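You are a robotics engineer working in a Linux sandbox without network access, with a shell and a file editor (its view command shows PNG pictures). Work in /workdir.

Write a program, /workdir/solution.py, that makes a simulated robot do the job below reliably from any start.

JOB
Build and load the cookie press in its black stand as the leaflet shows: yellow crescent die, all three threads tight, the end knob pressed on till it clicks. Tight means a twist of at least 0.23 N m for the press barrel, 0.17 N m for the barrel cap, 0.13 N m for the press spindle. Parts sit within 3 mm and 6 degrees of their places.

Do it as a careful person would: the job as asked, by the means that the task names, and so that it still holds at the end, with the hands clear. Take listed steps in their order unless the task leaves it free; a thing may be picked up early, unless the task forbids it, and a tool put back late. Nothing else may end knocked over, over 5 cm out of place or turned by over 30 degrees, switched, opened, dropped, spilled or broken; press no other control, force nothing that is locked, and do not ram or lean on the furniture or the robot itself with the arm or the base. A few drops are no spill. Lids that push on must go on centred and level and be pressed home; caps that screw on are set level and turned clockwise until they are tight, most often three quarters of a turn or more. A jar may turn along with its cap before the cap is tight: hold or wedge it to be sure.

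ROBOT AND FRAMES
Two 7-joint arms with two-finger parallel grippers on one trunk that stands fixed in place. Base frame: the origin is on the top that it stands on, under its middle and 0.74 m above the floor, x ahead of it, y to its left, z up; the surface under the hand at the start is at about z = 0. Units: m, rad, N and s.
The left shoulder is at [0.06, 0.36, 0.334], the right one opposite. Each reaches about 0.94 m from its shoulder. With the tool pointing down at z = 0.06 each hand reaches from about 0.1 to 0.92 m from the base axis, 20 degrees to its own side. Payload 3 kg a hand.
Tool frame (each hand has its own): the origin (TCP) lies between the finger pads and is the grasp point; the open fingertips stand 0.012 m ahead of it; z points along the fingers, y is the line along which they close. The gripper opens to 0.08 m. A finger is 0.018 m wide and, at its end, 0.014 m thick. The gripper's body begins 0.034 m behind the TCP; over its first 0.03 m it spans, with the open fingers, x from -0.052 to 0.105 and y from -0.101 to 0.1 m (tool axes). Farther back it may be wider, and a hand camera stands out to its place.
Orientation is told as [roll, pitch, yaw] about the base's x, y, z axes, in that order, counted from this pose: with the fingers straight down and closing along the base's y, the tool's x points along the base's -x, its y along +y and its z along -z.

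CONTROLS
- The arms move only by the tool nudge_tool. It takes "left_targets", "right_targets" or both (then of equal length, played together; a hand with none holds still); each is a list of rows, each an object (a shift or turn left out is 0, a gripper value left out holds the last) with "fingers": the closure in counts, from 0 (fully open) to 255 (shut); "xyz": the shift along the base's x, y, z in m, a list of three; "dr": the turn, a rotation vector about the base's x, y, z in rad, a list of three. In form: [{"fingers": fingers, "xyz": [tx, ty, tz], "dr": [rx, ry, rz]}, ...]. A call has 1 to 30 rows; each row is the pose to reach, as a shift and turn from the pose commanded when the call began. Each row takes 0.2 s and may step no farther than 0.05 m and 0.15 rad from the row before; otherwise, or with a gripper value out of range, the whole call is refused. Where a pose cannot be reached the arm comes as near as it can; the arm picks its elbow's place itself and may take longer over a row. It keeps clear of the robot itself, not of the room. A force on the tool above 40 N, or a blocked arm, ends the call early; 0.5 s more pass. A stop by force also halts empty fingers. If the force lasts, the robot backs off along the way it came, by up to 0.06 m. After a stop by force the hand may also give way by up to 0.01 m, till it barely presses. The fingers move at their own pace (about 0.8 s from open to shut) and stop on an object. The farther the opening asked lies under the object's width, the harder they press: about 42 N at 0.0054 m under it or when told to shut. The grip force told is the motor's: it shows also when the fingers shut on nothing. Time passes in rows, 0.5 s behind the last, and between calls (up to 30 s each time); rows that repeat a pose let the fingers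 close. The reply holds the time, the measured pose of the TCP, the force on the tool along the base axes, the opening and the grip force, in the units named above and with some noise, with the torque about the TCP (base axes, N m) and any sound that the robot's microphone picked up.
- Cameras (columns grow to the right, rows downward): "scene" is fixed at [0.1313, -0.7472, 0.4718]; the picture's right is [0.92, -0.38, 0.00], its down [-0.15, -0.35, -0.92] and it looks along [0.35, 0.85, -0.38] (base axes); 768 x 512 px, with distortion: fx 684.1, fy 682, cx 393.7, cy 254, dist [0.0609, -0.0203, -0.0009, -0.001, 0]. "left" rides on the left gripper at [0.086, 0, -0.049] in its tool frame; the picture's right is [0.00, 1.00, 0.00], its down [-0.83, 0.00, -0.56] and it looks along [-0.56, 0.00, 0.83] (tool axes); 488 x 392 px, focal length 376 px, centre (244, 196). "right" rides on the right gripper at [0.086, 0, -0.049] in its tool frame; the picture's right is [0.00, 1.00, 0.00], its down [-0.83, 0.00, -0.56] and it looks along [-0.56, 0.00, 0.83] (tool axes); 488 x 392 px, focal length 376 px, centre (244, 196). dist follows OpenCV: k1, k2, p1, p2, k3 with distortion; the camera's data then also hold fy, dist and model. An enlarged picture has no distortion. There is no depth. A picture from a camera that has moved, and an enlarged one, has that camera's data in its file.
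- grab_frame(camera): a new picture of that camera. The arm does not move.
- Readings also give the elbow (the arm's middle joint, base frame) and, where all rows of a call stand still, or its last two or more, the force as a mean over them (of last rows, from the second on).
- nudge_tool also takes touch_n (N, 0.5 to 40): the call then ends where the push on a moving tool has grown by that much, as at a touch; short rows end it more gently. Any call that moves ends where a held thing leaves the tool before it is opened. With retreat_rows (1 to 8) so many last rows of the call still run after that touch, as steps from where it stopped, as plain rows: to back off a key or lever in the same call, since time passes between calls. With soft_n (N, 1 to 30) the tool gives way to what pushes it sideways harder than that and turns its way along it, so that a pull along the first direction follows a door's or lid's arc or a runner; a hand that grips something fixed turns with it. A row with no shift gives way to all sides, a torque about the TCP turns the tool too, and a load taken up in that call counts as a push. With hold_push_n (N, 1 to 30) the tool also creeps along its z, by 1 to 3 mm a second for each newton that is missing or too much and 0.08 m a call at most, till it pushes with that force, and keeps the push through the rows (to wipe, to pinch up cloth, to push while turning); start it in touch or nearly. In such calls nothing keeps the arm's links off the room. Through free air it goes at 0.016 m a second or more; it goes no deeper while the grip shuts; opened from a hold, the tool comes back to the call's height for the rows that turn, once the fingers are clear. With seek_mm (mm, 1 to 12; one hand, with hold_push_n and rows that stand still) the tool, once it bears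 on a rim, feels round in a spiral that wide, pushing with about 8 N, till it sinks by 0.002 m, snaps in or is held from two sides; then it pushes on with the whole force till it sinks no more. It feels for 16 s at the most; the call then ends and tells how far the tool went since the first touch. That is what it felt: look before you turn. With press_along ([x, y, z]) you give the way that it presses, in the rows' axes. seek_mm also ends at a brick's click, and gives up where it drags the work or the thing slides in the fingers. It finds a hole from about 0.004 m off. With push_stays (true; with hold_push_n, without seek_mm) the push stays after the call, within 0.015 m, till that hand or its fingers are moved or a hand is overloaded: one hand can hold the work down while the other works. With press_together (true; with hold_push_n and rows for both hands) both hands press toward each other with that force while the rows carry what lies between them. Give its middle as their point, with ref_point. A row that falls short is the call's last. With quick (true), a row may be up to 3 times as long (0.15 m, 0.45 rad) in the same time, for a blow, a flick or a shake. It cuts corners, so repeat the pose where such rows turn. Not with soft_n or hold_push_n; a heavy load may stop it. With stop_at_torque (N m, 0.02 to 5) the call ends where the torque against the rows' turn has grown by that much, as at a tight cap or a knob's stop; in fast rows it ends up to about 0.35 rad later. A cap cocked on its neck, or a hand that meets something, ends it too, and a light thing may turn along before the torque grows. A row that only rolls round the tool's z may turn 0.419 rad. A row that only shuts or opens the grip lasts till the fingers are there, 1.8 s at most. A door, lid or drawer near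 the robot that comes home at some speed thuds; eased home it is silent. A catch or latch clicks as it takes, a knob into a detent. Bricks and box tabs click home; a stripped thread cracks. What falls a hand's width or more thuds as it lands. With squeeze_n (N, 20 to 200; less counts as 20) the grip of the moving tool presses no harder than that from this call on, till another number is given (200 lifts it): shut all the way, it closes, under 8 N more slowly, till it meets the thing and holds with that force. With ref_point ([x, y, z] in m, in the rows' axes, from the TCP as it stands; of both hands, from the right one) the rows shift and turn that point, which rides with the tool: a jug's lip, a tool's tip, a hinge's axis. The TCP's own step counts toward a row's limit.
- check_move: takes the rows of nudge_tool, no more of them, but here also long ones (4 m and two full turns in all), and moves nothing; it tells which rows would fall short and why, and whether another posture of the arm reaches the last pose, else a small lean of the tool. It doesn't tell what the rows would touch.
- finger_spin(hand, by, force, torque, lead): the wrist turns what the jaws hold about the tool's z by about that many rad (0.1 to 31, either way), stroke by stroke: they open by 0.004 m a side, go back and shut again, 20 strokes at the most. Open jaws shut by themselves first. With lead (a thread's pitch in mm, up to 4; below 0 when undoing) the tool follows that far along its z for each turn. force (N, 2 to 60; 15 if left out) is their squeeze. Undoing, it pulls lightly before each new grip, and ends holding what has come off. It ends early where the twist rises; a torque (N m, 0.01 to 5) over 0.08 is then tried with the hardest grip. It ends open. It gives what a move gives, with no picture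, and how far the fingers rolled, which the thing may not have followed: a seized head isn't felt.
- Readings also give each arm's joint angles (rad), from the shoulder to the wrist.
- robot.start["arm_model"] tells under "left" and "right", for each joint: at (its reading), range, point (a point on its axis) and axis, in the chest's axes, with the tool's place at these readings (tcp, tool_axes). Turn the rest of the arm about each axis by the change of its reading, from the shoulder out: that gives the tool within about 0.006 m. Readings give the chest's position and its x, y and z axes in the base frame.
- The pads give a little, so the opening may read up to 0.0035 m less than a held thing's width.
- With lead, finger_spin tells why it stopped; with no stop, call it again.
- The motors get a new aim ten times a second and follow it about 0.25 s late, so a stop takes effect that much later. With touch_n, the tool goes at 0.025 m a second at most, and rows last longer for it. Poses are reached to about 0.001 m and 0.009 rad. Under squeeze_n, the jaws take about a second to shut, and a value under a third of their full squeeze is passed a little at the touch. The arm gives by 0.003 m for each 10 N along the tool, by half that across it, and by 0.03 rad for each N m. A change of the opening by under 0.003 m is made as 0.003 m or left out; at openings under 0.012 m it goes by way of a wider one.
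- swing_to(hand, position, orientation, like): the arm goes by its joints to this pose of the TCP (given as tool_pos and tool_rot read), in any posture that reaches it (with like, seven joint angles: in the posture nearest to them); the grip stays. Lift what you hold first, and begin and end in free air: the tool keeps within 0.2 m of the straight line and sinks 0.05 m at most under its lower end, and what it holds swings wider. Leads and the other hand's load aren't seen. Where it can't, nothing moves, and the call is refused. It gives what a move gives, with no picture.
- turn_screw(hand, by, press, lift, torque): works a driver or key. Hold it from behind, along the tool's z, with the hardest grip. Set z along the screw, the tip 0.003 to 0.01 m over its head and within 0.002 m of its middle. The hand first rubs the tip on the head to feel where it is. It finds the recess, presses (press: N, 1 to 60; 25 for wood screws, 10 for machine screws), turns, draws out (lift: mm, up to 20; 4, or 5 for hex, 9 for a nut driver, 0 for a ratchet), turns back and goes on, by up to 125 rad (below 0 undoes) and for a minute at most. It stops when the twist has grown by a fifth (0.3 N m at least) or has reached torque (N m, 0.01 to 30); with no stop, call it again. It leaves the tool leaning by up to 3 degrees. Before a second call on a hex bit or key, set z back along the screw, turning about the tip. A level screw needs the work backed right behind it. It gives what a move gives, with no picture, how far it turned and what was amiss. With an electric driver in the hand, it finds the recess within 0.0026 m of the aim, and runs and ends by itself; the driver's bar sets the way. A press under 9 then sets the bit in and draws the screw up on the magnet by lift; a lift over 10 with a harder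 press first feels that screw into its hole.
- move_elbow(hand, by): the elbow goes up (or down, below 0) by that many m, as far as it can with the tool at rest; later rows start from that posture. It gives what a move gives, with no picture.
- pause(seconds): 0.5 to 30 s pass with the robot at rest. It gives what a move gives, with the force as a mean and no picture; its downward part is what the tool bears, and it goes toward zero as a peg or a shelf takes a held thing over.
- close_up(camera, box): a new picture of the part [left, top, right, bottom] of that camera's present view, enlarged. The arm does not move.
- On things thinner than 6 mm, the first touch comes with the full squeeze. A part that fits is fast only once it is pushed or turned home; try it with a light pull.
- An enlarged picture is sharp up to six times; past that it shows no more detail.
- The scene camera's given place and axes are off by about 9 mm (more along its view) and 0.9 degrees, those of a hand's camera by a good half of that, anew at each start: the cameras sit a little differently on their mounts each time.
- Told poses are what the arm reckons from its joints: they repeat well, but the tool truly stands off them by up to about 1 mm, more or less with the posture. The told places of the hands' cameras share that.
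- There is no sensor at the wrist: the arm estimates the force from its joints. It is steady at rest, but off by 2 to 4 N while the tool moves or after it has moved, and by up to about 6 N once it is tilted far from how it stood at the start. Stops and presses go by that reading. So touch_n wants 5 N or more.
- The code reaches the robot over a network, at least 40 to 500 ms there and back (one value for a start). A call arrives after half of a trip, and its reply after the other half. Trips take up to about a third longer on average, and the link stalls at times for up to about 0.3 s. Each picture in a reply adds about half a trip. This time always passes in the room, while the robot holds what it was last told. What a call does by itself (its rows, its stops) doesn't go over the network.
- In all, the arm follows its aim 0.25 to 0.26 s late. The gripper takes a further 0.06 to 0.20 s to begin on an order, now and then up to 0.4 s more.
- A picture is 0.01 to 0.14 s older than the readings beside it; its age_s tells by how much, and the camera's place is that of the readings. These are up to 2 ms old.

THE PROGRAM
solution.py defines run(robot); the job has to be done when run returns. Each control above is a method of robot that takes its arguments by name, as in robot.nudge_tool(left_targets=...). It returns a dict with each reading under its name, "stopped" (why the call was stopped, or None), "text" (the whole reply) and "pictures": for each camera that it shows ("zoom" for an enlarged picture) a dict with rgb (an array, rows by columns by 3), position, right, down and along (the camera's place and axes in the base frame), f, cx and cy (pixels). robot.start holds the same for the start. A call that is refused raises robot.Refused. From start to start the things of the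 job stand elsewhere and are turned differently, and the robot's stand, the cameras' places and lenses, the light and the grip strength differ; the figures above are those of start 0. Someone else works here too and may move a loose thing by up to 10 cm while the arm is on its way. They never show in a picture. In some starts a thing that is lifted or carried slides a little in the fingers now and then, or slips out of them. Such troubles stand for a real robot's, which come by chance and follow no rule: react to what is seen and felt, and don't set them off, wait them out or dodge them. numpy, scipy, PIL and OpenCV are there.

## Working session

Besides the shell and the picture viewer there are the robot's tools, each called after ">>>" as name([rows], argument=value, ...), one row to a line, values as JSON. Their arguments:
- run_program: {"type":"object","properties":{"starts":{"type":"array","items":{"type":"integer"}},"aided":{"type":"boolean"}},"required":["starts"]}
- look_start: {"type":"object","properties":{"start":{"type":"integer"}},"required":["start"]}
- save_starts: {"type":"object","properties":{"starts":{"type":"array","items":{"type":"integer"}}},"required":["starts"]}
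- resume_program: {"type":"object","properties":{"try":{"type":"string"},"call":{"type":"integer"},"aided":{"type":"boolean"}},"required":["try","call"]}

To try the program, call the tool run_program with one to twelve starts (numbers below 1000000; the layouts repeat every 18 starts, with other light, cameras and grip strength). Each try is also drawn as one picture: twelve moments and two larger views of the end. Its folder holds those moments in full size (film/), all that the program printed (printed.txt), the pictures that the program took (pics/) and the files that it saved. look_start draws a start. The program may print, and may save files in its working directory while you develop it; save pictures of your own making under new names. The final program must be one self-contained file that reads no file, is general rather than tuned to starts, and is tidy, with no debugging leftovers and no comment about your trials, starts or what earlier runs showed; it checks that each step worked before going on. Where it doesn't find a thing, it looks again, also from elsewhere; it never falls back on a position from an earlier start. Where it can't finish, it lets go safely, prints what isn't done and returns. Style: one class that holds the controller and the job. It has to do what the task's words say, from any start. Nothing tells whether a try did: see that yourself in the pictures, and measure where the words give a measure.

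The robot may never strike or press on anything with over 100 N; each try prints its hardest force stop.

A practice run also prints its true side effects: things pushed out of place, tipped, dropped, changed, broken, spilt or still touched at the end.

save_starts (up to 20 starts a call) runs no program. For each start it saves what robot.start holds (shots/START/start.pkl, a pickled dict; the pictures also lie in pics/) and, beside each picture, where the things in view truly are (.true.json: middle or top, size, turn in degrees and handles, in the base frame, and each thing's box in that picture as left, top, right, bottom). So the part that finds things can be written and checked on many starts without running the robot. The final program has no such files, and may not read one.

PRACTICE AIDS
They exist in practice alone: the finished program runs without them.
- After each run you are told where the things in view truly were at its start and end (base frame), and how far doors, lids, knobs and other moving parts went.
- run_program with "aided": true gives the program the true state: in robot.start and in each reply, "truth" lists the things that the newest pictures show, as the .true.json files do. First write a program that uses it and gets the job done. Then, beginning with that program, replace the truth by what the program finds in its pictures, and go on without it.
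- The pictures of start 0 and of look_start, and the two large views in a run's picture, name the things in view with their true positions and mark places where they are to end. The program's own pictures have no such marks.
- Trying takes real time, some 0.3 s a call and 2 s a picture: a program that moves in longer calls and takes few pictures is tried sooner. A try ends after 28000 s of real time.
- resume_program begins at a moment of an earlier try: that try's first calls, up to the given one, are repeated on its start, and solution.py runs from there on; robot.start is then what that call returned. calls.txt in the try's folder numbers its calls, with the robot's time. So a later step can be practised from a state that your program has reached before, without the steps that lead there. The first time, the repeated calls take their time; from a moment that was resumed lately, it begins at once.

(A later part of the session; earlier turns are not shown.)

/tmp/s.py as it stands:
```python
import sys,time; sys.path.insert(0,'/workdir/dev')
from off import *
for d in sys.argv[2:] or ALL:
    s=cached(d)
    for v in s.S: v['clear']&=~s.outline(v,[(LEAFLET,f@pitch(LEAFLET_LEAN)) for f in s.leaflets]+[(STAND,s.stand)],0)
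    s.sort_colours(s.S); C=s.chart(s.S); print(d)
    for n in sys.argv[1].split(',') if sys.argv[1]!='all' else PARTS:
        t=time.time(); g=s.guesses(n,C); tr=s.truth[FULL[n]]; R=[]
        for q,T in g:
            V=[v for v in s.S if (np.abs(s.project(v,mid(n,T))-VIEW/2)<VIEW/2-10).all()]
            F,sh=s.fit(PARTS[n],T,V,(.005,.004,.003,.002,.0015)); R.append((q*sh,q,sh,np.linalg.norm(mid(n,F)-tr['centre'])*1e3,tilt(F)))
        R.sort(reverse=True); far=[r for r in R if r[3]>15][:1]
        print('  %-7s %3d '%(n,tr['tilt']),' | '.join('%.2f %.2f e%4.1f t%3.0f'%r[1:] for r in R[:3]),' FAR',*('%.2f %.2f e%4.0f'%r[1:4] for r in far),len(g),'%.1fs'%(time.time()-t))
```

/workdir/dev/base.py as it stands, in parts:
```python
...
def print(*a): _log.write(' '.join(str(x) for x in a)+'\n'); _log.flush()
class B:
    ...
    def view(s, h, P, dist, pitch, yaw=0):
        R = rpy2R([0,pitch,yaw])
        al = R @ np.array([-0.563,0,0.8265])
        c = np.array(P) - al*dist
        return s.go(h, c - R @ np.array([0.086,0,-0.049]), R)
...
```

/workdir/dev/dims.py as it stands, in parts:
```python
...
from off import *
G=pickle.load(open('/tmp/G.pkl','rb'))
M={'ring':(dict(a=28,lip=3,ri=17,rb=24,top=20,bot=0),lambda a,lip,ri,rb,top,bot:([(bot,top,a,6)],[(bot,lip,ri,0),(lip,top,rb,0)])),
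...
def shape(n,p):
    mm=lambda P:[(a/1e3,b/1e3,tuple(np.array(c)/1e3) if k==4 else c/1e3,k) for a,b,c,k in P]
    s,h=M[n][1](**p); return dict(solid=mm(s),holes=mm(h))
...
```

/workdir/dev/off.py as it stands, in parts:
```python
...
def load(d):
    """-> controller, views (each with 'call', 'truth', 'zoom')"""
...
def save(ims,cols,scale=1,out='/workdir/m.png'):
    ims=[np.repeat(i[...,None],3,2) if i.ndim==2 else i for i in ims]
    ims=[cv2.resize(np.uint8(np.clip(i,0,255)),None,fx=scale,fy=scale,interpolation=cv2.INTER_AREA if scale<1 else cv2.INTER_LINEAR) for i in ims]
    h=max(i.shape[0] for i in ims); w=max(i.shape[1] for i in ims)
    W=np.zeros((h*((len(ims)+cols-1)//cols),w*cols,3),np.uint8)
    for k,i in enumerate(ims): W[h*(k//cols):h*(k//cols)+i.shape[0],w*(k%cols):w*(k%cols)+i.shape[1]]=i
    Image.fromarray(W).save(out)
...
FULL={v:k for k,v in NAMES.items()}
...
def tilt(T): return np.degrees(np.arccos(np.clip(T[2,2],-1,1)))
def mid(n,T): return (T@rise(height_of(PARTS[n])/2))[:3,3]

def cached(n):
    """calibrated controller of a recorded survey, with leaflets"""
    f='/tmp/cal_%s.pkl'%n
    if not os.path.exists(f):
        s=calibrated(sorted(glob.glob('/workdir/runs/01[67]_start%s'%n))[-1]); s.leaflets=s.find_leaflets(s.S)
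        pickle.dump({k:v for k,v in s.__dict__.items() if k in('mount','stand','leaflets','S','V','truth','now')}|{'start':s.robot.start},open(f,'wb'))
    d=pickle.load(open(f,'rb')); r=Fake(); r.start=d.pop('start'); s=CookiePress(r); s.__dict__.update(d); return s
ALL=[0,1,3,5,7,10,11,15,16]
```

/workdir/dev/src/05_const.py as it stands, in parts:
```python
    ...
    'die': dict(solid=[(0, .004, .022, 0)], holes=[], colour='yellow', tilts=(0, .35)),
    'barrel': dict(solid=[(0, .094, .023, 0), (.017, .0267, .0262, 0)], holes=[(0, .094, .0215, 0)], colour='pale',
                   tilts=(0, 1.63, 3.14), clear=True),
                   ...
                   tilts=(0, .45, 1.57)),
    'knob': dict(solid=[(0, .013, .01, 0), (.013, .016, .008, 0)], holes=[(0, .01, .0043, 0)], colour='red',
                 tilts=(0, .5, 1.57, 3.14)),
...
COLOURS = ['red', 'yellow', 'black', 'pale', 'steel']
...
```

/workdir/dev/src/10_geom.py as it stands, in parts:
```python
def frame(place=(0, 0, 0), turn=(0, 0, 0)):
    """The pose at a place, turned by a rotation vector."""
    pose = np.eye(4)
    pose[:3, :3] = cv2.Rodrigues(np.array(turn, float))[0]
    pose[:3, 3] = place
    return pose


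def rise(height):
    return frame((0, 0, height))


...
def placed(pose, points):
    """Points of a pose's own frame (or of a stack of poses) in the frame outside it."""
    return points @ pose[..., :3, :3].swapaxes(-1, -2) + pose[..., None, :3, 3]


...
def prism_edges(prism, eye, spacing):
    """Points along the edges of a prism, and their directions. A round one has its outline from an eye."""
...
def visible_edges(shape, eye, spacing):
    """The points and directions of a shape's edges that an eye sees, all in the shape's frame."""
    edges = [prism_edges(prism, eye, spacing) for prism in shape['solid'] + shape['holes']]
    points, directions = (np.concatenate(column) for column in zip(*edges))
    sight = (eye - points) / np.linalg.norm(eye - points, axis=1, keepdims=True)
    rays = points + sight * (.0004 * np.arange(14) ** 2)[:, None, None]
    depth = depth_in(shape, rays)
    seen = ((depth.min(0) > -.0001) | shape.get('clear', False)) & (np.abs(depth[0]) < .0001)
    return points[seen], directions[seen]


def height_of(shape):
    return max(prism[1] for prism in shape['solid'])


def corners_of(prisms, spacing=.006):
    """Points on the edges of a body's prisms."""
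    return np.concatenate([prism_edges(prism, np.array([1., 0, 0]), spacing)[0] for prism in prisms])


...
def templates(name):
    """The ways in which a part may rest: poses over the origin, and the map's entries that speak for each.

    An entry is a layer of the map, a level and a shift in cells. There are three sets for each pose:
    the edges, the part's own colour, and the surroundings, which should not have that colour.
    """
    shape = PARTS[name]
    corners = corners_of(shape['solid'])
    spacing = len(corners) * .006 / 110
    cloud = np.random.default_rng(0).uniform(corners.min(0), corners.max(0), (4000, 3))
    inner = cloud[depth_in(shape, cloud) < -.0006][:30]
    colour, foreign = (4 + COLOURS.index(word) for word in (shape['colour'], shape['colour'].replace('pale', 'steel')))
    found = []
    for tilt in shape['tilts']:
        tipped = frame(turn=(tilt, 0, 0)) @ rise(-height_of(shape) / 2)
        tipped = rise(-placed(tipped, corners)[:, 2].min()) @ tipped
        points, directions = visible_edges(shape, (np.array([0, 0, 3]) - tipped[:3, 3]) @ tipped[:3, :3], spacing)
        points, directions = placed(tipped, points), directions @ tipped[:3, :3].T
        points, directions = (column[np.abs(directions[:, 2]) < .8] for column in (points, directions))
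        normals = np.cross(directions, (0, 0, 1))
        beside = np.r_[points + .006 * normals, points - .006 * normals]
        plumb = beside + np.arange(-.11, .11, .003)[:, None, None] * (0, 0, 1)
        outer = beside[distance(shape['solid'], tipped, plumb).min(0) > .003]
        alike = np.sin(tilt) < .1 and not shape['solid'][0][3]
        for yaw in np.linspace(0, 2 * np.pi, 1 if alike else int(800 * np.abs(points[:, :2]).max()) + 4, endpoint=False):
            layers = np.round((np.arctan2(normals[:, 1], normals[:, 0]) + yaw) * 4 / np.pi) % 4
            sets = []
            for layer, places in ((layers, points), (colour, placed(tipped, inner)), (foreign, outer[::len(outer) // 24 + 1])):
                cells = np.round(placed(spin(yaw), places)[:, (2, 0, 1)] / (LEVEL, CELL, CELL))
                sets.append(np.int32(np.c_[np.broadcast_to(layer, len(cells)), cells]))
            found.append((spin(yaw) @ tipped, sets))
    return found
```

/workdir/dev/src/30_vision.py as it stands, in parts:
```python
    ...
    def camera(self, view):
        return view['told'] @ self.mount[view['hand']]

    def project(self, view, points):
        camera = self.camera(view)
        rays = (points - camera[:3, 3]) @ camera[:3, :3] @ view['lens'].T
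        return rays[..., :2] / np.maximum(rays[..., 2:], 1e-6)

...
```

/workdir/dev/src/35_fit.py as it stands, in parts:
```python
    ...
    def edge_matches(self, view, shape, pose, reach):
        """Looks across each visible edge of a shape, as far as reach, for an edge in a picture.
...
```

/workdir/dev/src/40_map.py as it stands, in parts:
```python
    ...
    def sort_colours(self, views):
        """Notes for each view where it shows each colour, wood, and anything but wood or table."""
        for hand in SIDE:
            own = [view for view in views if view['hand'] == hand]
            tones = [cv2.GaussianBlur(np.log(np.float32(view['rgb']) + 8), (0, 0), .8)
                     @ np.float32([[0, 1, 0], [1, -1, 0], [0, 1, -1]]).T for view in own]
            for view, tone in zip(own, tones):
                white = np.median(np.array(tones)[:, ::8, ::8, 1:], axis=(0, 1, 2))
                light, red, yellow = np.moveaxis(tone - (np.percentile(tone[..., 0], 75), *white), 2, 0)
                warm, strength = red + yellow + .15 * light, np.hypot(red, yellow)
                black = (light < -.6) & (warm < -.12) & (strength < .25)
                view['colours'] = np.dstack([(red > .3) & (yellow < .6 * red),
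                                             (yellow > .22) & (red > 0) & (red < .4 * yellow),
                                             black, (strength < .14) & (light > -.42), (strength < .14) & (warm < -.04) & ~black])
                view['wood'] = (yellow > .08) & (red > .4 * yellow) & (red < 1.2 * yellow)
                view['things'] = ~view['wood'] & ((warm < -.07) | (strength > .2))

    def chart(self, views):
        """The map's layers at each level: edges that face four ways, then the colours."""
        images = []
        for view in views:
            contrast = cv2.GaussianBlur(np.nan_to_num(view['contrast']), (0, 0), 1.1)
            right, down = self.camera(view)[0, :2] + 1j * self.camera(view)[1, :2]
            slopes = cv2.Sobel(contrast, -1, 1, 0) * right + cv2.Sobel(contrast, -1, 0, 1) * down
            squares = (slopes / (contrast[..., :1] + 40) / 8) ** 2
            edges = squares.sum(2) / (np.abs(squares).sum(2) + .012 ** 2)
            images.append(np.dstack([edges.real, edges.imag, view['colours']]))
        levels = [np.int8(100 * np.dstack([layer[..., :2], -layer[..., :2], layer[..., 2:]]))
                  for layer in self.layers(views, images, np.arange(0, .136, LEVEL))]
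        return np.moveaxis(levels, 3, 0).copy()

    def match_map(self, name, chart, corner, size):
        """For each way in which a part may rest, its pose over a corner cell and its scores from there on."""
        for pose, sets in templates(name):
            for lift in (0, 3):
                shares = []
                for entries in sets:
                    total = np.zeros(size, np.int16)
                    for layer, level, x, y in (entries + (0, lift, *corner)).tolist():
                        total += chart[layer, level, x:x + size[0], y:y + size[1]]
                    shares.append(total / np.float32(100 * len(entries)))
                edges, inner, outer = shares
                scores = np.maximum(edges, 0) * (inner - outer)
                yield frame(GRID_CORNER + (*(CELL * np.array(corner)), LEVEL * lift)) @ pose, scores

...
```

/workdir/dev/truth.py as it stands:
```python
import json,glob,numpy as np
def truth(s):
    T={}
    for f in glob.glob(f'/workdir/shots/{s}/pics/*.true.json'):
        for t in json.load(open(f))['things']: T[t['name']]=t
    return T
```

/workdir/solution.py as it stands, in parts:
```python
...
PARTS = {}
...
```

```bash
cd /workdir; python3 - <<'E'
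p='/workdir/dev/src/40_map.py'; s=open(p).read()
a=s.index("                view['colours'] ="); b=s.index("                view['wood']")
s=s[:a]+"""                pale, off_white = (light > -.42) & (strength < .25), np.clip(np.abs(warm) / .04 - .5, 0, 1)
                view['colours'] = np.dstack([(red > .3) & (yellow < .6 * red),
                                             (yellow > .22) & (red > 0) & (red < .4 * yellow), black,
                                             pale & (strength < .14), pale * off_white,
                                             (strength < .14) & (warm < -.04) & ~black])
"""+s[b:]
open(p,'w').write(s)
p='/workdir/dev/src/05_const.py'; s=open(p).read()
s=s.replace("(0, .094, .0215, 0)], colour='pale'","(0, .094, .0215, 0)], colour='glass'").replace("'pale', 'steel'","'pale', 'glass', 'steel'")
open(p,'w').write(s)
E
python3 /tmp/s.py barrel; sed -i "s/inner = cloud\[depth_in(shape, cloud)/inner = cloud[depth_in(dict(shape, holes=[]) if name == 'barrel' else shape, cloud)/" dev/src/10_geom.py;  python3 /tmp/s.py barrel
```

```text
0
  barrel   93  0.07 0.38 e 1.0 t 92 | 0.10 0.21 e316.0 t 91 | 0.08 0.20 e245.7 t 98  FAR 0.10 0.21 e 316 4 0.6s
1
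  barrel   93  0.09 0.34 e 1.6 t 92 | 0.09 0.24 e230.2 t 90 | 0.11 0.21 e256.4 t 93  FAR 0.09 0.24 e 230 5 0.7s
3
  barrel    0  0.15 0.35 e 0.6 t  1 | 0.14 0.28 e 4.3 t180 | 0.10 0.19 e412.6 t 96  FAR 0.10 0.19 e 413 5 0.7s
5
  barrel   93  0.11 0.24 e430.5 t 91 | 0.10 0.23 e400.5 t 93 | 0.10 0.15 e271.7 t  2  FAR 0.11 0.24 e 431 4 0.6s
7
  barrel    0  0.12 0.29 e 3.5 t  1 | 0.10 0.29 e 2.8 t179 | 0.12 0.21 e327.1 t 94  FAR 0.12 0.21 e 327 7 0.8s
10
  barrel   93  0.14 0.21 e249.4 t 93 | 0.10 0.24 e230.3 t 87 | 0.11 0.19 e247.5 t 91  FAR 0.14 0.21 e 249 5 0.7s
11
  barrel   93  0.11 0.32 e 1.1 t 93 | 0.10 0.22 e279.1 t 95 | 0.09 0.22 e271.1 t 95  FAR 0.10 0.22 e 279 7 0.9s
15
  barrel  100  0.09 0.38 e 1.3 t 99 | 0.10 0.19 e264.3 t 95 | 0.08 0.20 e247.6 t 89  FAR 0.10 0.19 e 264 4 0.6s
16
  barrel   93  0.09 0.34 e 1.1 t 93 | 0.10 0.19 e221.2 t 91 | 0.09 0.17 e150.3 t 92  FAR 0.10 0.19 e 221 4 0.6s
0
  barrel   93  0.07 0.38 e 1.1 t 92 | 0.06 0.16 e334.2 t 94 | 0.05 0.19 e302.2 t 98  FAR 0.06 0.16 e 334 4 0.6s
1
  barrel   93  0.17 0.34 e 1.5 t 92 | 0.11 0.23 e262.0 t 90 | 0.11 0.18 e255.6 t 95  FAR 0.11 0.23 e 262 3 0.5s
3
  barrel    0  0.10 0.19 e419.3 t 96 | 0.09 0.19 e345.1 t 94 | 0.09 0.19 e340.8 t 91  FAR 0.10 0.19 e 419 9 0.8s
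5
  barrel   93  0.17 0.29 e 1.8 t 93  FAR 1 0.3s
7
  barrel    0  0.09 0.34 e 0.9 t  0 | 0.12 0.23 e328.8 t 90 | 0.10 0.26 e392.0 t 91  FAR 0.12 0.23 e 329 6 0.7s
10
  barrel   93  0.21 0.38 e 1.2 t 92  FAR 1 0.4s
11
  barrel   93  0.25 0.32 e 1.1 t 93  FAR 1 0.4s
15
  barrel  100  0.14 0.37 e 1.1 t 99 | 0.09 0.21 e28.9 t 88  FAR 0.09 0.21 e  29 2 0.5s
16
  barrel   93  0.19 0.34 e 1.1 t 94  FAR 1 0.4s
```

```bash
cd /workdir; cat > /tmp/c.py <<'E'
import sys,time; sys.path.insert(0,'/workdir/dev')
from off import *
ims=[]
for a in sys.argv[1:]:
    d,n=a.split(':'); s=cached(d); s.sort_colours(s.S); c=np.array(s.truth[FULL[n]]['centre']); k=0
    for v in s.S[6:]:
        u=s.project(v,c)
        if 10<u[0]<478 and 10<u[1]<382 and k<3:
            for im in (v['rgb'],np.uint8(255*v['colours'][...,[4,4,5]])): ims.append(cv2.resize(cv2.getRectSubPix(im,(170,170),u.tolist()),None,fx=1.5,fy=1.5,interpolation=cv2.INTER_CUBIC))
            k+=1
    ims+=[np.zeros((255,255,3))]*(6-2*k)
save(ims,6)
E
python3 /tmp/c.py 0:barrel 3:barrel 7:barrel 15:barrel && echo ok
```

```text
ok
```

View /workdir/m.png

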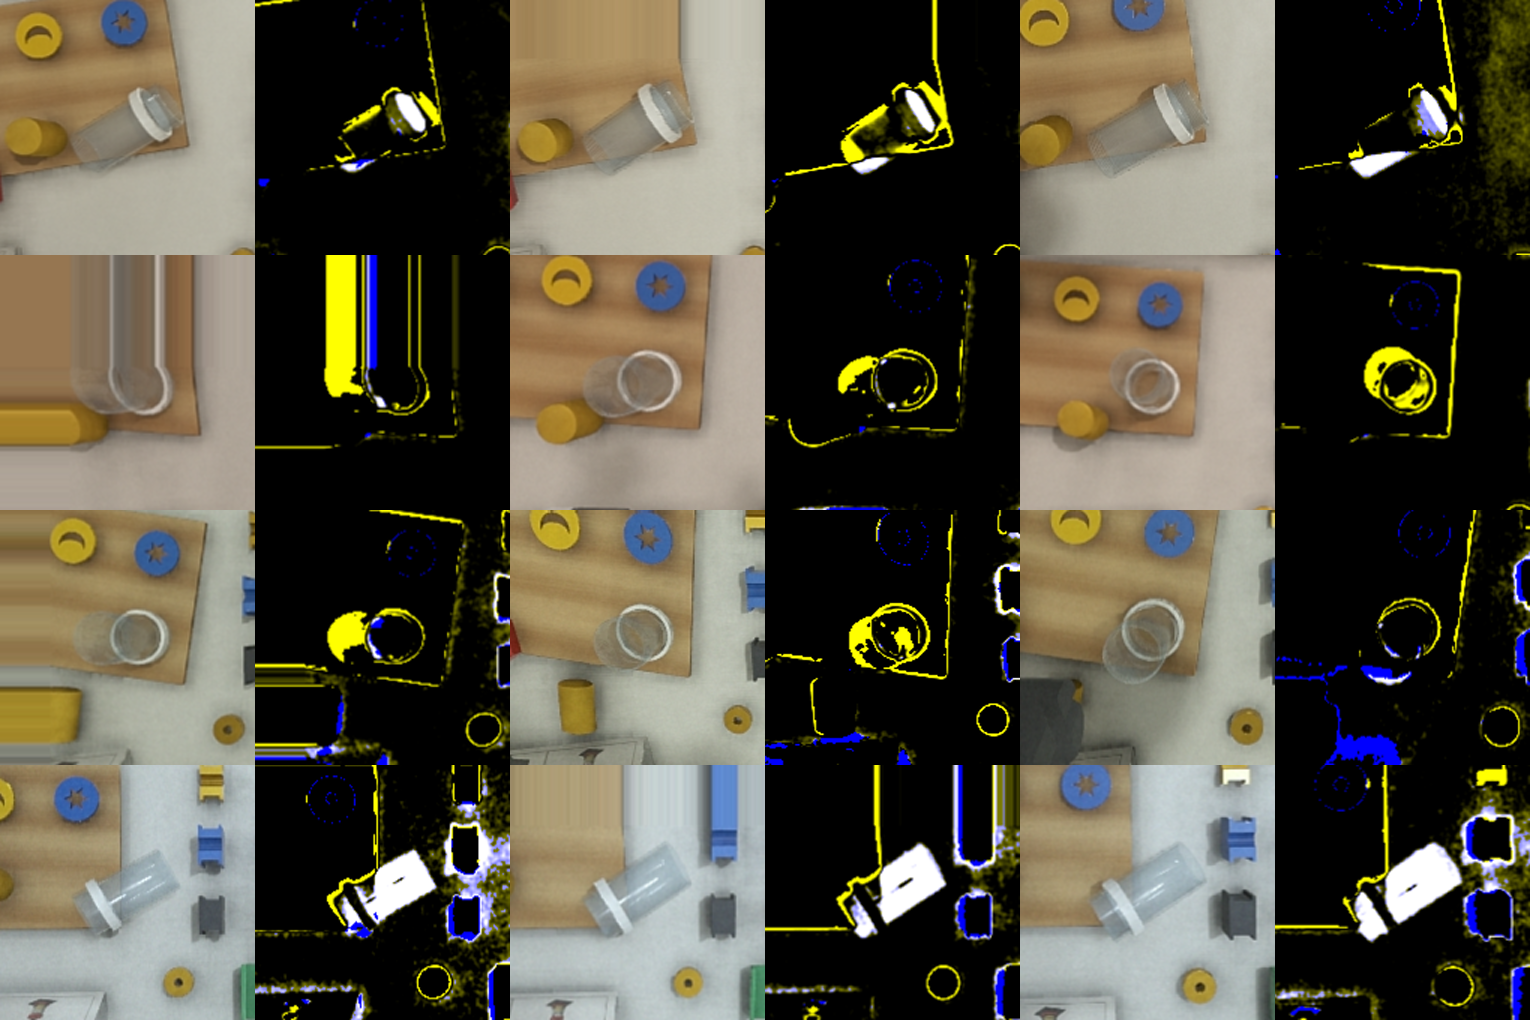

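```bash
cd /workdir; python3 - <<'E'
p='/workdir/dev/src/40_map.py'; s=open(p).read()
a=s.index("                pale, off_white ="); b=s.index("    def chart")
s=s[:a]+"""                view['wood'] = (yellow > .08) & (red > .4 * yellow) & (red < 1.2 * yellow)
                view['things'] = ~view['wood'] & ((warm < -.07) | (strength > .2))
                view['colours'] = np.dstack([(red > .3) & (yellow < .6 * red),
                                             (yellow > .22) & (red > 0) & (red < .4 * yellow), black,
                                             (strength < .25) & (light > -.55),
                                             (strength < .14) & (warm < -.04) & ~black])

"""+s[b:]
s=s.replace("edges.imag, view['colours']]","edges.imag, view['colours'], view['things']]")
s=s.replace("(inner - outer)","(inner - 1.5 * outer)")
open(p,'w').write(s)
p='/workdir/dev/src/05_const.py'; s=open(p).read()
s=s.replace("colour='glass'","colour='pale'").replace("'pale', 'glass', 'steel'","'pale', 'steel'")
open(p,'w').write(s)
p='/workdir/dev/src/10_geom.py'; s=open(p).read()
s=s.replace("    colour, foreign = (4 + COLOURS.index(word) for word in (shape['colour'], shape['colour'].replace('pale', 'steel')))\n","    colour = 4 + COLOURS.index(shape['colour'])\n").replace("(foreign, outer[::","(-1, outer[::")
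open(p,'w').write(s)
E
python3 /tmp/s.py barrel,spindle,piston
```

```text
0
  barrel   93  0.26 0.38 e 1.1 t 92 | 0.19 0.14 e317.5 t 93 | 0.19 0.13 e284.3 t 94  FAR 0.19 0.14 e 318 4 0.7s
  spindle   0  0.19 0.41 e 0.8 t  0 | 0.18 0.20 e287.8 t 85 | 0.18 0.17 e283.7 t 86  FAR 0.18 0.20 e 288 6 0.5s
  piston   17  0.47 0.59 e 0.6 t 17 | 0.33 0.32 e 7.4 t 17  FAR 2 0.3s
1
  barrel   93  0.18 0.34 e 1.5 t 91 | 0.20 0.16 e511.1 t  1 | 0.19 0.13 e727.2 t 95  FAR 0.20 0.16 e 511 6 0.8s
  spindle   0  0.18 0.41 e 1.7 t  1 | 0.15 0.28 e346.9 t 89 | 0.13 0.28 e343.4 t 89  FAR 0.15 0.28 e 347 5 0.4s
  piston   18  0.48 0.54 e 1.0 t 18  FAR 1 0.3s
3
  barrel    0  0.37 0.34 e 0.9 t  1 | 0.28 0.29 e 2.7 t179  FAR 2 0.5s
  spindle   0  0.22 0.36 e 0.8 t  1 | 0.16 0.18 e695.8 t 88 | 0.16 0.18 e695.8 t 88  FAR 0.16 0.18 e 696 6 0.5s
  piston   15  0.35 0.53 e 0.3 t 15 | 0.27 0.30 e 1.1 t 16 | 0.25 0.24 e628.5 t 17  FAR 0.25 0.24 e 628 6 0.5s
5
  barrel   93  0.21 0.29 e 1.8 t 93 | 0.18 0.17 e915.0 t 93 | 0.20 0.14 e380.5 t  2  FAR 0.18 0.17 e 915 6 0.8s
  spindle   0  0.20 0.40 e 1.4 t  1 | 0.18 0.19 e290.0 t 81 | 0.17 0.19 e289.6 t 85  FAR 0.18 0.19 e 290 6 0.5s
  piston    0  0.46 0.47 e 0.7 t  1  FAR 1 0.3s
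7
  barrel    0  0.36 0.34 e 0.8 t  0 | 0.25 0.29 e 2.7 t179  FAR 2 0.5s
  spindle   0  0.18 0.39 e 0.8 t  1 | 0.14 0.21 e659.2 t 87 | 0.14 0.17 e664.7 t 82  FAR 0.14 0.21 e 659 5 0.4s
  piston   17  0.44 0.60 e 0.5 t 18 | 0.32 0.31 e 8.2 t 19  FAR 2 0.3s
10
  barrel   93  0.26 0.38 e 1.2 t 92 | 0.24 0.14 e340.1 t 91 | 0.20 0.16 e621.9 t  2  FAR 0.24 0.14 e 340 4 0.7s
  spindle   0  0.23 0.38 e 1.4 t  0 | 0.18 0.18 e236.7 t 86 | 0.15 0.18 e580.2 t 92  FAR 0.18 0.18 e 237 6 0.5s
  piston    0  0.54 0.57 e 0.4 t  0  FAR 1 0.3s
11
  barrel   93  0.25 0.32 e 1.1 t 93 | 0.18 0.17 e463.5 t  1 | 0.18 0.15 e719.3 t 94  FAR 0.18 0.17 e 463 5 0.8s
  spindle   0  0.24 0.36 e 1.4 t  0 | 0.16 0.18 e821.6 t 82 | 0.16 0.16 e593.2 t 87  FAR 0.16 0.18 e 822 5 0.4s
  piston    0  0.50 0.52 e 0.8 t  0  FAR 1 0.2s
15
  barrel  100  0.24 0.37 e 1.1 t 99 | 0.25 0.18 e362.8 t 95 | 0.25 0.17 e377.7 t 95  FAR 0.25 0.18 e 363 6 0.8s
  spindle   0  0.20 0.40 e 1.2 t  0 | 0.20 0.16 e238.1 t 86 | 0.19 0.14 e238.0 t 83  FAR 0.20 0.16 e 238 7 0.5s
  piston   18  0.46 0.58 e 0.9 t 18 | 0.34 0.31 e 9.5 t 22  FAR 2 0.3s
16
  barrel   93  0.18 0.34 e 1.1 t 94 | 0.21 0.19 e514.6 t  1 | 0.17 0.13 e231.3 t 94  FAR 0.21 0.19 e 515 5 0.8s
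  spindle   0  0.16 0.38 e 3.1 t  1 | 0.19 0.20 e281.6 t 82 | 0.13 0.22 e276.1 t 88  FAR 0.19 0.20 e 282 7 0.5s
  piston   17  0.46 0.48 e 0.9 t 19  FAR 1 0.3s
```

```bash
cd /workdir; cat >> dev/src/10_geom.py <<'E'


def middle_of(name, pose):
    return placed(pose, np.array([[0, 0, height_of(PARTS[name]) / 2]]))[0]


def underside_of(name, pose):
    return placed(pose, corners_of(PARTS[name]['solid']))[:, 2].min()


def other_rests(name, pose):
    """A pose, and the unlike ways in which a part might rest in the same place."""
    poses = [pose]
    for rest, _ in templates(name):
        if all(rest[:3, 2] @ other[:3, 2] < .85 for other in poses):
            poses.append(frame((*middle_of(name, pose)[:2], max(underside_of(name, pose), 0))) @ rest)
    reverse = rise(height_of(PARTS[name]) / 2) @ frame(turn=(np.pi, 0, 0)) @ rise(-height_of(PARTS[name]) / 2)
    return poses + [pose @ reverse]
E
cat > /tmp/s2.py <<'E'
import sys,time; sys.path.insert(0,'/workdir/dev')
from off import *
G=pickle.load(open('/tmp/G.pkl','rb'))
for n in sys.argv[1].split(','):
  for d in ALL:
    if d==3: continue
    s=cached(d); V=[v for v in s.V if v['name']==FULL[n]]; tr=s.truth[FULL[n]]
    if not V: continue
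    t=time.time(); T0=frame((.002,-.001,.001))@G['runs/017_start%d'%d,n]; R=[]
    for T in other_rests(n,T0):
        F,sh=s.fit(PARTS[n],T,V,(.005,.004,.003,.002,.0012,.0008))
        N=sum(len(s.edge_matches(v,PARTS[n],F,.0008)[0]) for v in V)
        R.append((sh,N,np.linalg.norm(mid(n,F)-tr['centre'])*1e3,tilt(F),underside_of(n,F)*1e3,F))
    R.sort(key=lambda r:-r[0]); U=[]
    for r in R:
        if all(r[-1][:3,2]@u[-1][:3,2]<.97 for u in U): U.append(r)
    print('%-7s %2d v%d %3d '%(n,d,len(V),tr['tilt']),' | '.join('%.2f n%3d e%4.1f t%3.0f z%4.1f'%r[:5] for r in U[:3]),len(R),'%.1fs'%(time.time()-t))
E
python3 /tmp/s2.py knob,ring,cap,barrel,piston
```

```text
knob     0 v3  29  0.57 n286 e 3.2 t153 z-1.9 | 0.56 n327 e 1.2 t 28 z-0.5 | 0.51 n332 e 3.1 t 18 z-1.3 17 0.5s
knob     1 v3 171  0.82 n284 e 1.0 t171 z-0.2 | 0.59 n326 e 2.7 t  9 z 2.2 | 0.46 n299 e 2.5 t 83 z 0.7 14 0.4s
knob     5 v3   0  0.54 n283 e 5.0 t176 z-4.5 | 0.52 n333 e 1.5 t  2 z-0.9 | 0.34 n298 e 3.5 t 94 z-4.4 14 0.4s
knob     7 v3   0  0.63 n332 e 1.8 t  4 z-1.2 | 0.60 n291 e 4.5 t176 z-3.9 | 0.44 n296 e 1.7 t 96 z-2.8 14 0.4s
knob    10 v2  88  0.62 n206 e 2.9 t100 z-2.7 | 0.55 n200 e 2.8 t 78 z-3.7 | 0.48 n218 e 5.8 t 16 z-5.6 13 0.2s
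knob    11 v3 180  0.66 n284 e 3.7 t173 z-3.4 | 0.40 n329 e 1.6 t  6 z-0.5 | 0.34 n297 e 3.6 t 88 z 2.2 14 0.4s
knob    15 v3   0  0.64 n333 e 0.7 t  3 z 7.8 | 0.60 n282 e 4.0 t177 z 4.5 | 0.47 n299 e 0.5 t 96 z 7.0 14 0.4s
knob    16 v2 180  0.80 n198 e 1.0 t179 z 1.1 | 0.52 n214 e 2.6 t  3 z 2.7 | 0.41 n204 e 1.3 t 91 z-2.2 14 0.2s
ring     0 v3  14  0.69 n783 e 1.0 t 12 z 1.3 | 0.65 n564 e 1.0 t170 z 2.5 | 0.34 n606 e 0.7 t153 z-5.3 14 0.6s
ring     1 v3   0  0.69 n591 e 1.9 t177 z 8.1 | 0.66 n808 e 0.9 t  2 z 8.1 | 0.30 n573 e20.8 t 95 z 6.4 13 0.5s
ring     5 v3  15  0.78 n806 e 0.7 t 14 z 1.1 | 0.72 n577 e 0.8 t165 z 0.9 | 0.30 n739 e 2.8 t 21 z 0.9 14 0.6s
ring     7 v3   0  0.65 n806 e 0.5 t  2 z 7.5 | 0.65 n594 e 1.2 t177 z 7.6 | 0.31 n603 e 7.8 t157 z 4.6 13 0.5s
ring    10 v3   0  0.71 n809 e 0.8 t  1 z 7.8 | 0.70 n582 e 0.5 t179 z 7.7 | 0.26 n566 e 8.5 t156 z 4.7 13 0.5s
ring    11 v3  11  0.72 n820 e 0.4 t 11 z 0.2 | 0.71 n591 e 0.4 t169 z 0.1 | 0.37 n612 e 3.7 t169 z 3.0 13 0.5s
ring    15 v3  12  0.68 n808 e 0.4 t 12 z 0.9 | 0.65 n585 e 0.5 t168 z 0.4 | 0.36 n554 e 2.3 t156 z-3.3 14 0.5s
ring    16 v3  14  0.63 n745 e 1.0 t 14 z 0.7 | 0.63 n553 e 1.0 t166 z 0.3 | 0.34 n780 e 2.7 t 23 z-0.7 14 0.5s
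cap      0 v3   0  0.79 n710 e 0.9 t  0 z 7.9 | 0.31 n738 e 7.7 t164 z-1.4 | 0.27 n708 e 8.2 t147 z-3.3 16 0.7s
cap      1 v3   0  0.69 n715 e 0.7 t  0 z 8.1 | 0.40 n737 e 6.3 t163 z 0.3 | 0.37 n638 e10.7 t 90 z 5.4 16 0.7s
cap      5 v3  11  0.70 n735 e 0.3 t 11 z 0.5 | 0.30 n734 e12.5 t175 z-8.3 | 0.25 n708 e 7.0 t148 z-5.0 16 0.7s
cap      7 v3   0  0.81 n728 e 0.4 t  0 z 8.2 | 0.38 n762 e 2.8 t173 z 9.6 | 0.30 n704 e 3.6 t143 z 2.2 16 0.7s
cap     10 v3   0  0.73 n709 e 0.5 t  0 z 8.5 | 0.30 n693 e11.2 t145 z-6.4 | 0.30 n732 e 2.8 t176 z10.0 16 0.7s
cap     11 v3   0  0.70 n720 e 0.5 t  0 z 7.9 | 0.29 n699 e 1.4 t178 z 8.8 | 0.26 n701 e 7.9 t142 z-2.7 16 0.7s
cap     15 v3  15  0.71 n741 e 0.6 t 15 z 0.7 | 0.39 n737 e 2.4 t  8 z 5.2 | 0.39 n757 e13.9 t173 z-7.9 17 0.7s
cap     16 v3  12  0.79 n732 e 0.5 t 12 z 0.0 | 0.33 n719 e13.1 t148 z-10.9 | 0.32 n710 e 2.3 t168 z 5.3 17 0.8s
barrel   0 v3  93  0.40 n1962 e 1.4 t 92 z 7.6 | 0.29 n1962 e 1.0 t 87 z 5.3 | 0.15 n1939 e20.7 t179 z 6.2 13 1.0s
barrel   1 v3  93  0.38 n1962 e 0.6 t 92 z 0.2 | 0.28 n1962 e 0.7 t 87 z-2.3 | 0.22 n1839 e21.8 t178 z-0.9 12 0.9s
barrel   5 v2  93  0.38 n1308 e 1.0 t 93 z 0.2 | 0.26 n1308 e 1.1 t 87 z-1.8 | 0.14 n1283 e22.0 t  1 z-0.5 13 0.7s
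barrel   7 v3   0  0.39 n1962 e 0.8 t  1 z 8.9 | 0.33 n1962 e 2.1 t179 z 9.5 | 0.16 n1962 e20.0 t 92 z10.8 13 1.0s
barrel  10 v3  93  0.36 n1962 e 1.4 t 92 z 1.1 | 0.21 n1962 e 1.9 t 86 z-1.5 | 0.17 n1931 e23.4 t  0 z 1.2 12 0.9s
barrel  11 v3  93  0.33 n1962 e 0.7 t 93 z-0.1 | 0.23 n1962 e 0.9 t 88 z-1.5 | 0.14 n1886 e22.6 t179 z 0.2 13 0.9s
barrel  15 v2 100  0.38 n1308 e 0.7 t 99 z 1.1 | 0.24 n1308 e 0.4 t 82 z 0.5 | 0.16 n1308 e15.2 t  4 z-2.3 13 0.6s
barrel  16 v2  93  0.34 n1308 e 1.1 t 92 z-0.6 | 0.26 n1308 e 1.2 t 90 z-0.8 | 0.23 n1308 e22.6 t178 z-0.3 13 0.6s
piston   0 v3  17  0.70 n492 e 1.0 t 16 z 0.4 | 0.27 n326 e 6.6 t163 z-3.0 | 0.22 n424 e 8.7 t109 z 0.9 10 0.3s
piston   1 v3  18  0.72 n491 e 1.4 t 18 z 0.1 | 0.36 n491 e 5.5 t 12 z 5.9 | 0.31 n499 e 5.2 t 17 z 4.8 11 0.3s
piston   5 v3   0  0.76 n476 e 0.5 t  0 z 9.0 | 0.18 n405 e 6.7 t110 z 8.4 | 0.18 n456 e12.1 t102 z-0.8 9 0.2s
piston   7 v3  17  0.77 n493 e 0.5 t 17 z 0.8 | 0.31 n314 e 8.7 t162 z-4.8 | 0.28 n495 e 3.4 t 18 z 1.7 10 0.2s
piston  10 v3   0  0.84 n475 e 0.3 t  0 z 9.2 | 0.21 n445 e 5.6 t109 z 7.7 | 0.20 n408 e 6.9 t108 z 7.5 9 0.2s
piston  11 v3   0  0.76 n485 e 0.6 t  0 z 8.9 | 0.20 n445 e 6.4 t109 z 9.0 | 0.19 n449 e 6.6 t106 z 5.9 9 0.2s
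piston  15 v3  18  0.73 n491 e 1.0 t 17 z 1.5 | 0.34 n495 e 6.4 t 14 z 5.8 | 0.32 n498 e 7.0 t 13 z 5.6 11 0.3s
piston  16 v3  17  0.80 n492 e 0.3 t 17 z 0.5 | 0.32 n496 e 5.6 t 12 z 3.0 | 0.22 n398 e 5.4 t111 z 4.2 10 0.2s
```

```bash
cd /workdir; cat > /tmp/c.py <<'E'
import sys,time; sys.path.insert(0,'/workdir/dev')
from off import *
ims=[]
for a in sys.argv[1:]:
    d,n=a.split(':'); s=cached(d); c=np.array(s.truth[FULL[n]]['centre']); k=0
    for v in [v for v in s.V if v['name']==FULL[n]]:
        u=s.project(v,c); w=int(.04*v['lens'][0,0]/np.linalg.norm(s.camera(v)[:3,3]-c))
        ims.append(255*(cv2.resize(cv2.getRectSubPix(v['rgb'],(w,w),u.tolist()),(260,260),interpolation=cv2.INTER_CUBIC)[::-1,::-1]/255)**.8); k+=1
    ims+=[np.zeros((260,260,3))]*(3-k)
save(ims,6)
E
python3 /tmp/c.py 0:knob 5:knob 7:knob 15:knob 11:knob 10:knob && echo ok
```

```text
ok
```

View /workdir/m.png

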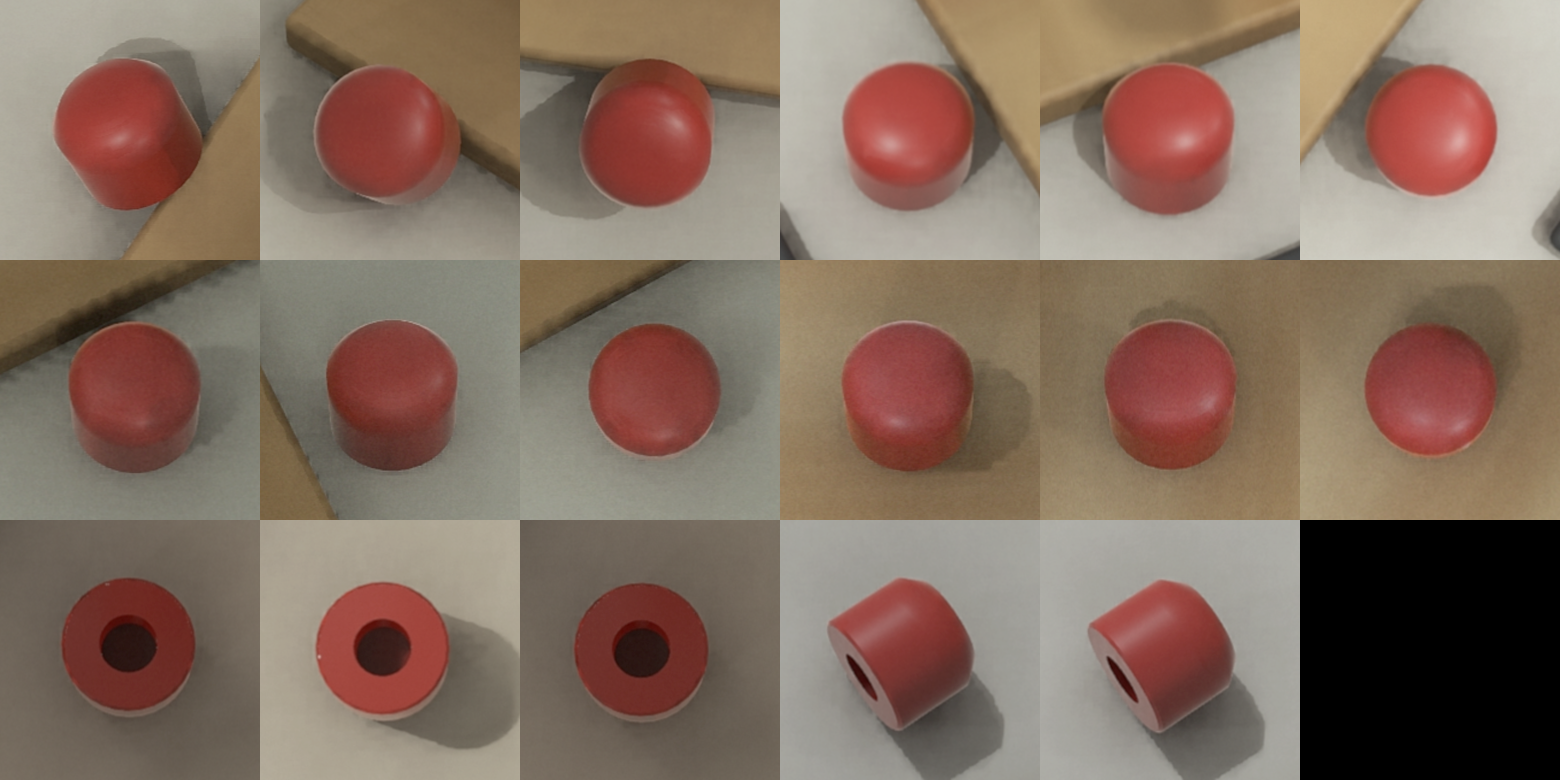

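```bash
cd /workdir; python3 - <<'E'
p='/workdir/dev/src/10_geom.py'; s=open(p).read()
s=s.replace("    edges = [prism_edges(prism, eye, spacing) for prism in shape['solid'] + shape['holes']]\n","    edges = ([prism_edges(prism, eye, spacing) for prism in shape['solid']]\n             + [prism_edges(hole, eye, spacing * min(hole[2] / .012, 1)) for hole in shape['holes']])\n")
open(p,'w').write(s)
p='/workdir/dev/src/05_const.py'; s=open(p).read()
s=s.replace("solid=[(0, .013, .01, 0), (.013, .016, .008, 0)], holes=[(0, .01, .0043, 0)]","solid=[(0, .013, .01, 0), (.005, .016, .008, 0)], holes=[(0, .002, .0043, 0)]")
open(p,'w').write(s)
E
python3 /tmp/s2.py knob,handle,spindle,die,dough
```

```text
knob     0 v3  29  0.60 n281 e 1.3 t 28 z-0.7 | 0.49 n286 e 2.8 t 18 z-0.9 | 0.44 n283 e 2.2 t  1 z 2.8 17 0.5s
knob     1 v3 171  0.79 n407 e 1.0 t170 z 0.1 | 0.60 n280 e 2.8 t  9 z 2.2 | 0.53 n337 e 2.3 t 91 z-2.4 14 0.4s
knob     5 v3   0  0.58 n282 e 1.6 t  3 z-1.1 | 0.37 n347 e 2.2 t 91 z 0.3 | 0.36 n261 e 2.0 t 87 z-2.9 14 0.4s
knob     7 v3   0  0.67 n279 e 1.8 t  3 z-1.2 | 0.44 n387 e 2.1 t 94 z 0.1 | 0.44 n296 e 1.4 t 88 z-0.7 14 0.4s
knob    10 v2  88  0.59 n248 e 1.9 t 78 z-2.9 | 0.47 n188 e 5.2 t 11 z-4.5 | 0.45 n174 e 8.0 t 91 z-7.6 13 0.2s
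knob    11 v3 180  0.70 n430 e 3.6 t175 z-3.2 | 0.46 n266 e 1.5 t  5 z-0.5 | 0.40 n369 e 3.9 t 88 z 2.6 14 0.4s
knob    15 v3   0  0.68 n280 e 0.7 t  3 z 7.7 | 0.49 n385 e 2.7 t 94 z 9.0 | 0.46 n401 e 2.2 t 93 z 8.7 14 0.4s
knob    16 v2 180  0.80 n285 e 1.1 t178 z 1.1 | 0.58 n178 e 2.8 t  3 z 3.0 | 0.45 n212 e 1.4 t 91 z-2.3 14 0.2s
handle   0 v3  16  0.57 n865 e 1.3 t 16 z 0.3 | 0.56 n798 e 1.1 t164 z 0.3 | 0.32 n678 e 5.1 t 88 z 2.4 13 0.5s
handle   1 v3   0  0.56 n846 e 0.3 t  0 z 8.6 | 0.55 n788 e 0.8 t180 z 8.6 | 0.32 n682 e 8.0 t 92 z 8.1 11 0.4s
handle   5 v3   0  0.58 n840 e 0.3 t  0 z 8.4 | 0.55 n792 e 0.4 t180 z 8.2 | 0.29 n784 e 0.7 t 88 z 0.9 11 0.4s
handle   7 v3   0  0.49 n835 e 0.3 t  4 z 7.5 | 0.44 n836 e 0.4 t178 z 7.7 | 0.28 n679 e 6.4 t 92 z 6.5 11 0.4s
handle  10 v2  28  0.59 n569 e 0.8 t 28 z 0.3 | 0.59 n536 e 1.2 t152 z 0.3 | 0.24 n449 e 3.1 t 88 z 0.1 14 0.4s
handle  11 v3   0  0.55 n892 e 0.5 t  0 z 8.6 | 0.52 n829 e 0.9 t180 z 8.6 | 0.21 n756 e 5.7 t 92 z 6.0 11 0.4s
handle  15 v2  10  0.60 n580 e 0.8 t 10 z 1.1 | 0.58 n540 e 0.8 t170 z 1.0 | 0.41 n444 e 2.2 t 84 z-1.8 13 0.3s
handle  16 v3   0  0.58 n841 e 0.7 t  1 z 7.7 | 0.56 n777 e 0.3 t180 z 7.8 | 0.29 n591 e 0.7 t 90 z 0.7 11 0.4s
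spindle  0 v3   0  0.54 n594 e 1.4 t  0 z 7.8 | 0.33 n538 e 2.9 t178 z 7.0 | 0.15 n647 e47.5 t 89 z 4.8 11 0.4s
spindle  1 v3   0  0.57 n595 e 1.2 t  0 z 7.6 | 0.36 n549 e 2.0 t179 z 7.0 | 0.23 n660 e46.1 t 85 z 7.4 11 0.4s
spindle  5 v3   0  0.52 n583 e 1.3 t  0 z 7.5 | 0.29 n528 e 2.4 t179 z 8.1 | 0.11 n633 e43.8 t 84 z 9.0 11 0.4s
spindle  7 v3   0  0.57 n594 e 0.8 t  0 z 8.0 | 0.37 n553 e 1.4 t179 z 9.9 | 0.19 n629 e44.3 t 84 z 8.4 11 0.4s
spindle 10 v2   0  0.56 n373 e 1.7 t  1 z 7.3 | 0.45 n350 e 4.2 t178 z 5.2 | 0.17 n422 e45.0 t 87 z 8.0 11 0.3s
spindle 11 v3   0  0.51 n579 e 1.5 t  0 z 7.2 | 0.34 n522 e 2.0 t179 z 6.7 | 0.16 n654 e43.6 t 85 z 9.8 11 0.4s
spindle 15 v3   0  0.56 n596 e 0.7 t  0 z 8.0 | 0.37 n545 e 0.9 t179 z 9.6 | 0.21 n645 e46.8 t 86 z 6.8 11 0.4s
spindle 16 v3   0  0.57 n594 e 1.4 t  0 z 7.4 | 0.32 n546 e 2.3 t178 z 6.5 | 0.17 n682 e45.3 t 82 z 5.5 11 0.4s
die      0 v2   0  0.61 n188 e 1.2 t  0 z16.9 | 0.60 n188 e 1.2 t180 z16.8 2 0.0s
die      1 v3   0  0.85 n324 e 0.5 t  2 z15.8 | 0.85 n324 e 0.5 t178 z15.8 2 0.0s
die      5 v3   0  0.82 n300 e 0.9 t  0 z15.7 | 0.82 n300 e 0.9 t180 z15.7 2 0.0s
die      7 v3   0  0.88 n322 e 0.4 t  1 z15.6 | 0.88 n322 e 0.4 t179 z15.6 2 0.0s
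die     10 v3   0  0.85 n321 e 0.6 t  1 z15.1 | 0.84 n321 e 0.6 t179 z15.1 2 0.0s
die     11 v2   0  0.91 n210 e 0.6 t178 z15.9 | 0.91 n210 e 0.6 t  2 z15.9 2 0.0s
die     15 v2   0  0.91 n206 e 0.4 t  1 z15.8 | 0.91 n206 e 0.4 t179 z15.8 2 0.0s
die     16 v2   0  0.87 n194 e 1.5 t179 z16.5 | 0.87 n195 e 1.5 t  1 z16.5 2 0.0s
dough    0 v3   0  0.65 n387 e 1.0 t179 z 8.0 | 0.65 n387 e 1.6 t  0 z 8.0 | 0.15 n346 e 9.5 t 81 z 4.0 10 0.2s
dough    1 v3   0  0.63 n391 e 0.4 t179 z 8.6 | 0.63 n391 e 0.7 t  1 z 8.6 | 0.30 n402 e12.5 t 88 z 5.3 10 0.2s
dough    5 v3   0  0.66 n387 e 0.8 t  0 z 9.1 | 0.66 n387 e 1.0 t180 z 9.1 | 0.19 n402 e11.0 t 93 z 6.5 10 0.2s
dough    7 v3  91  0.58 n403 e 1.1 t 89 z-1.2 | 0.58 n402 e 0.9 t 91 z-1.1 | 0.25 n348 e 3.1 t 91 z 1.7 10 0.2s
dough   10 v2   0  0.80 n232 e 3.8 t  7 z 5.0 | 0.78 n233 e 3.2 t173 z 4.8 | 0.19 n217 e15.6 t 90 z 2.1 10 0.1s
dough   11 v3  91  0.60 n402 e 1.0 t 90 z 0.8 | 0.60 n402 e 1.1 t 90 z 0.8 | 0.18 n393 e10.9 t  4 z 1.9 10 0.2s
dough   15 v3   0  0.60 n283 e 1.1 t178 z 8.8 | 0.59 n286 e 0.9 t  2 z 8.8 | 0.22 n403 e 5.9 t 87 z10.5 10 0.2s
dough   16 v3   0  0.58 n382 e 1.5 t  1 z 9.4 | 0.58 n381 e 1.9 t179 z 9.3 | 0.31 n397 e 8.6 t 83 z 5.9 10 0.2s
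```

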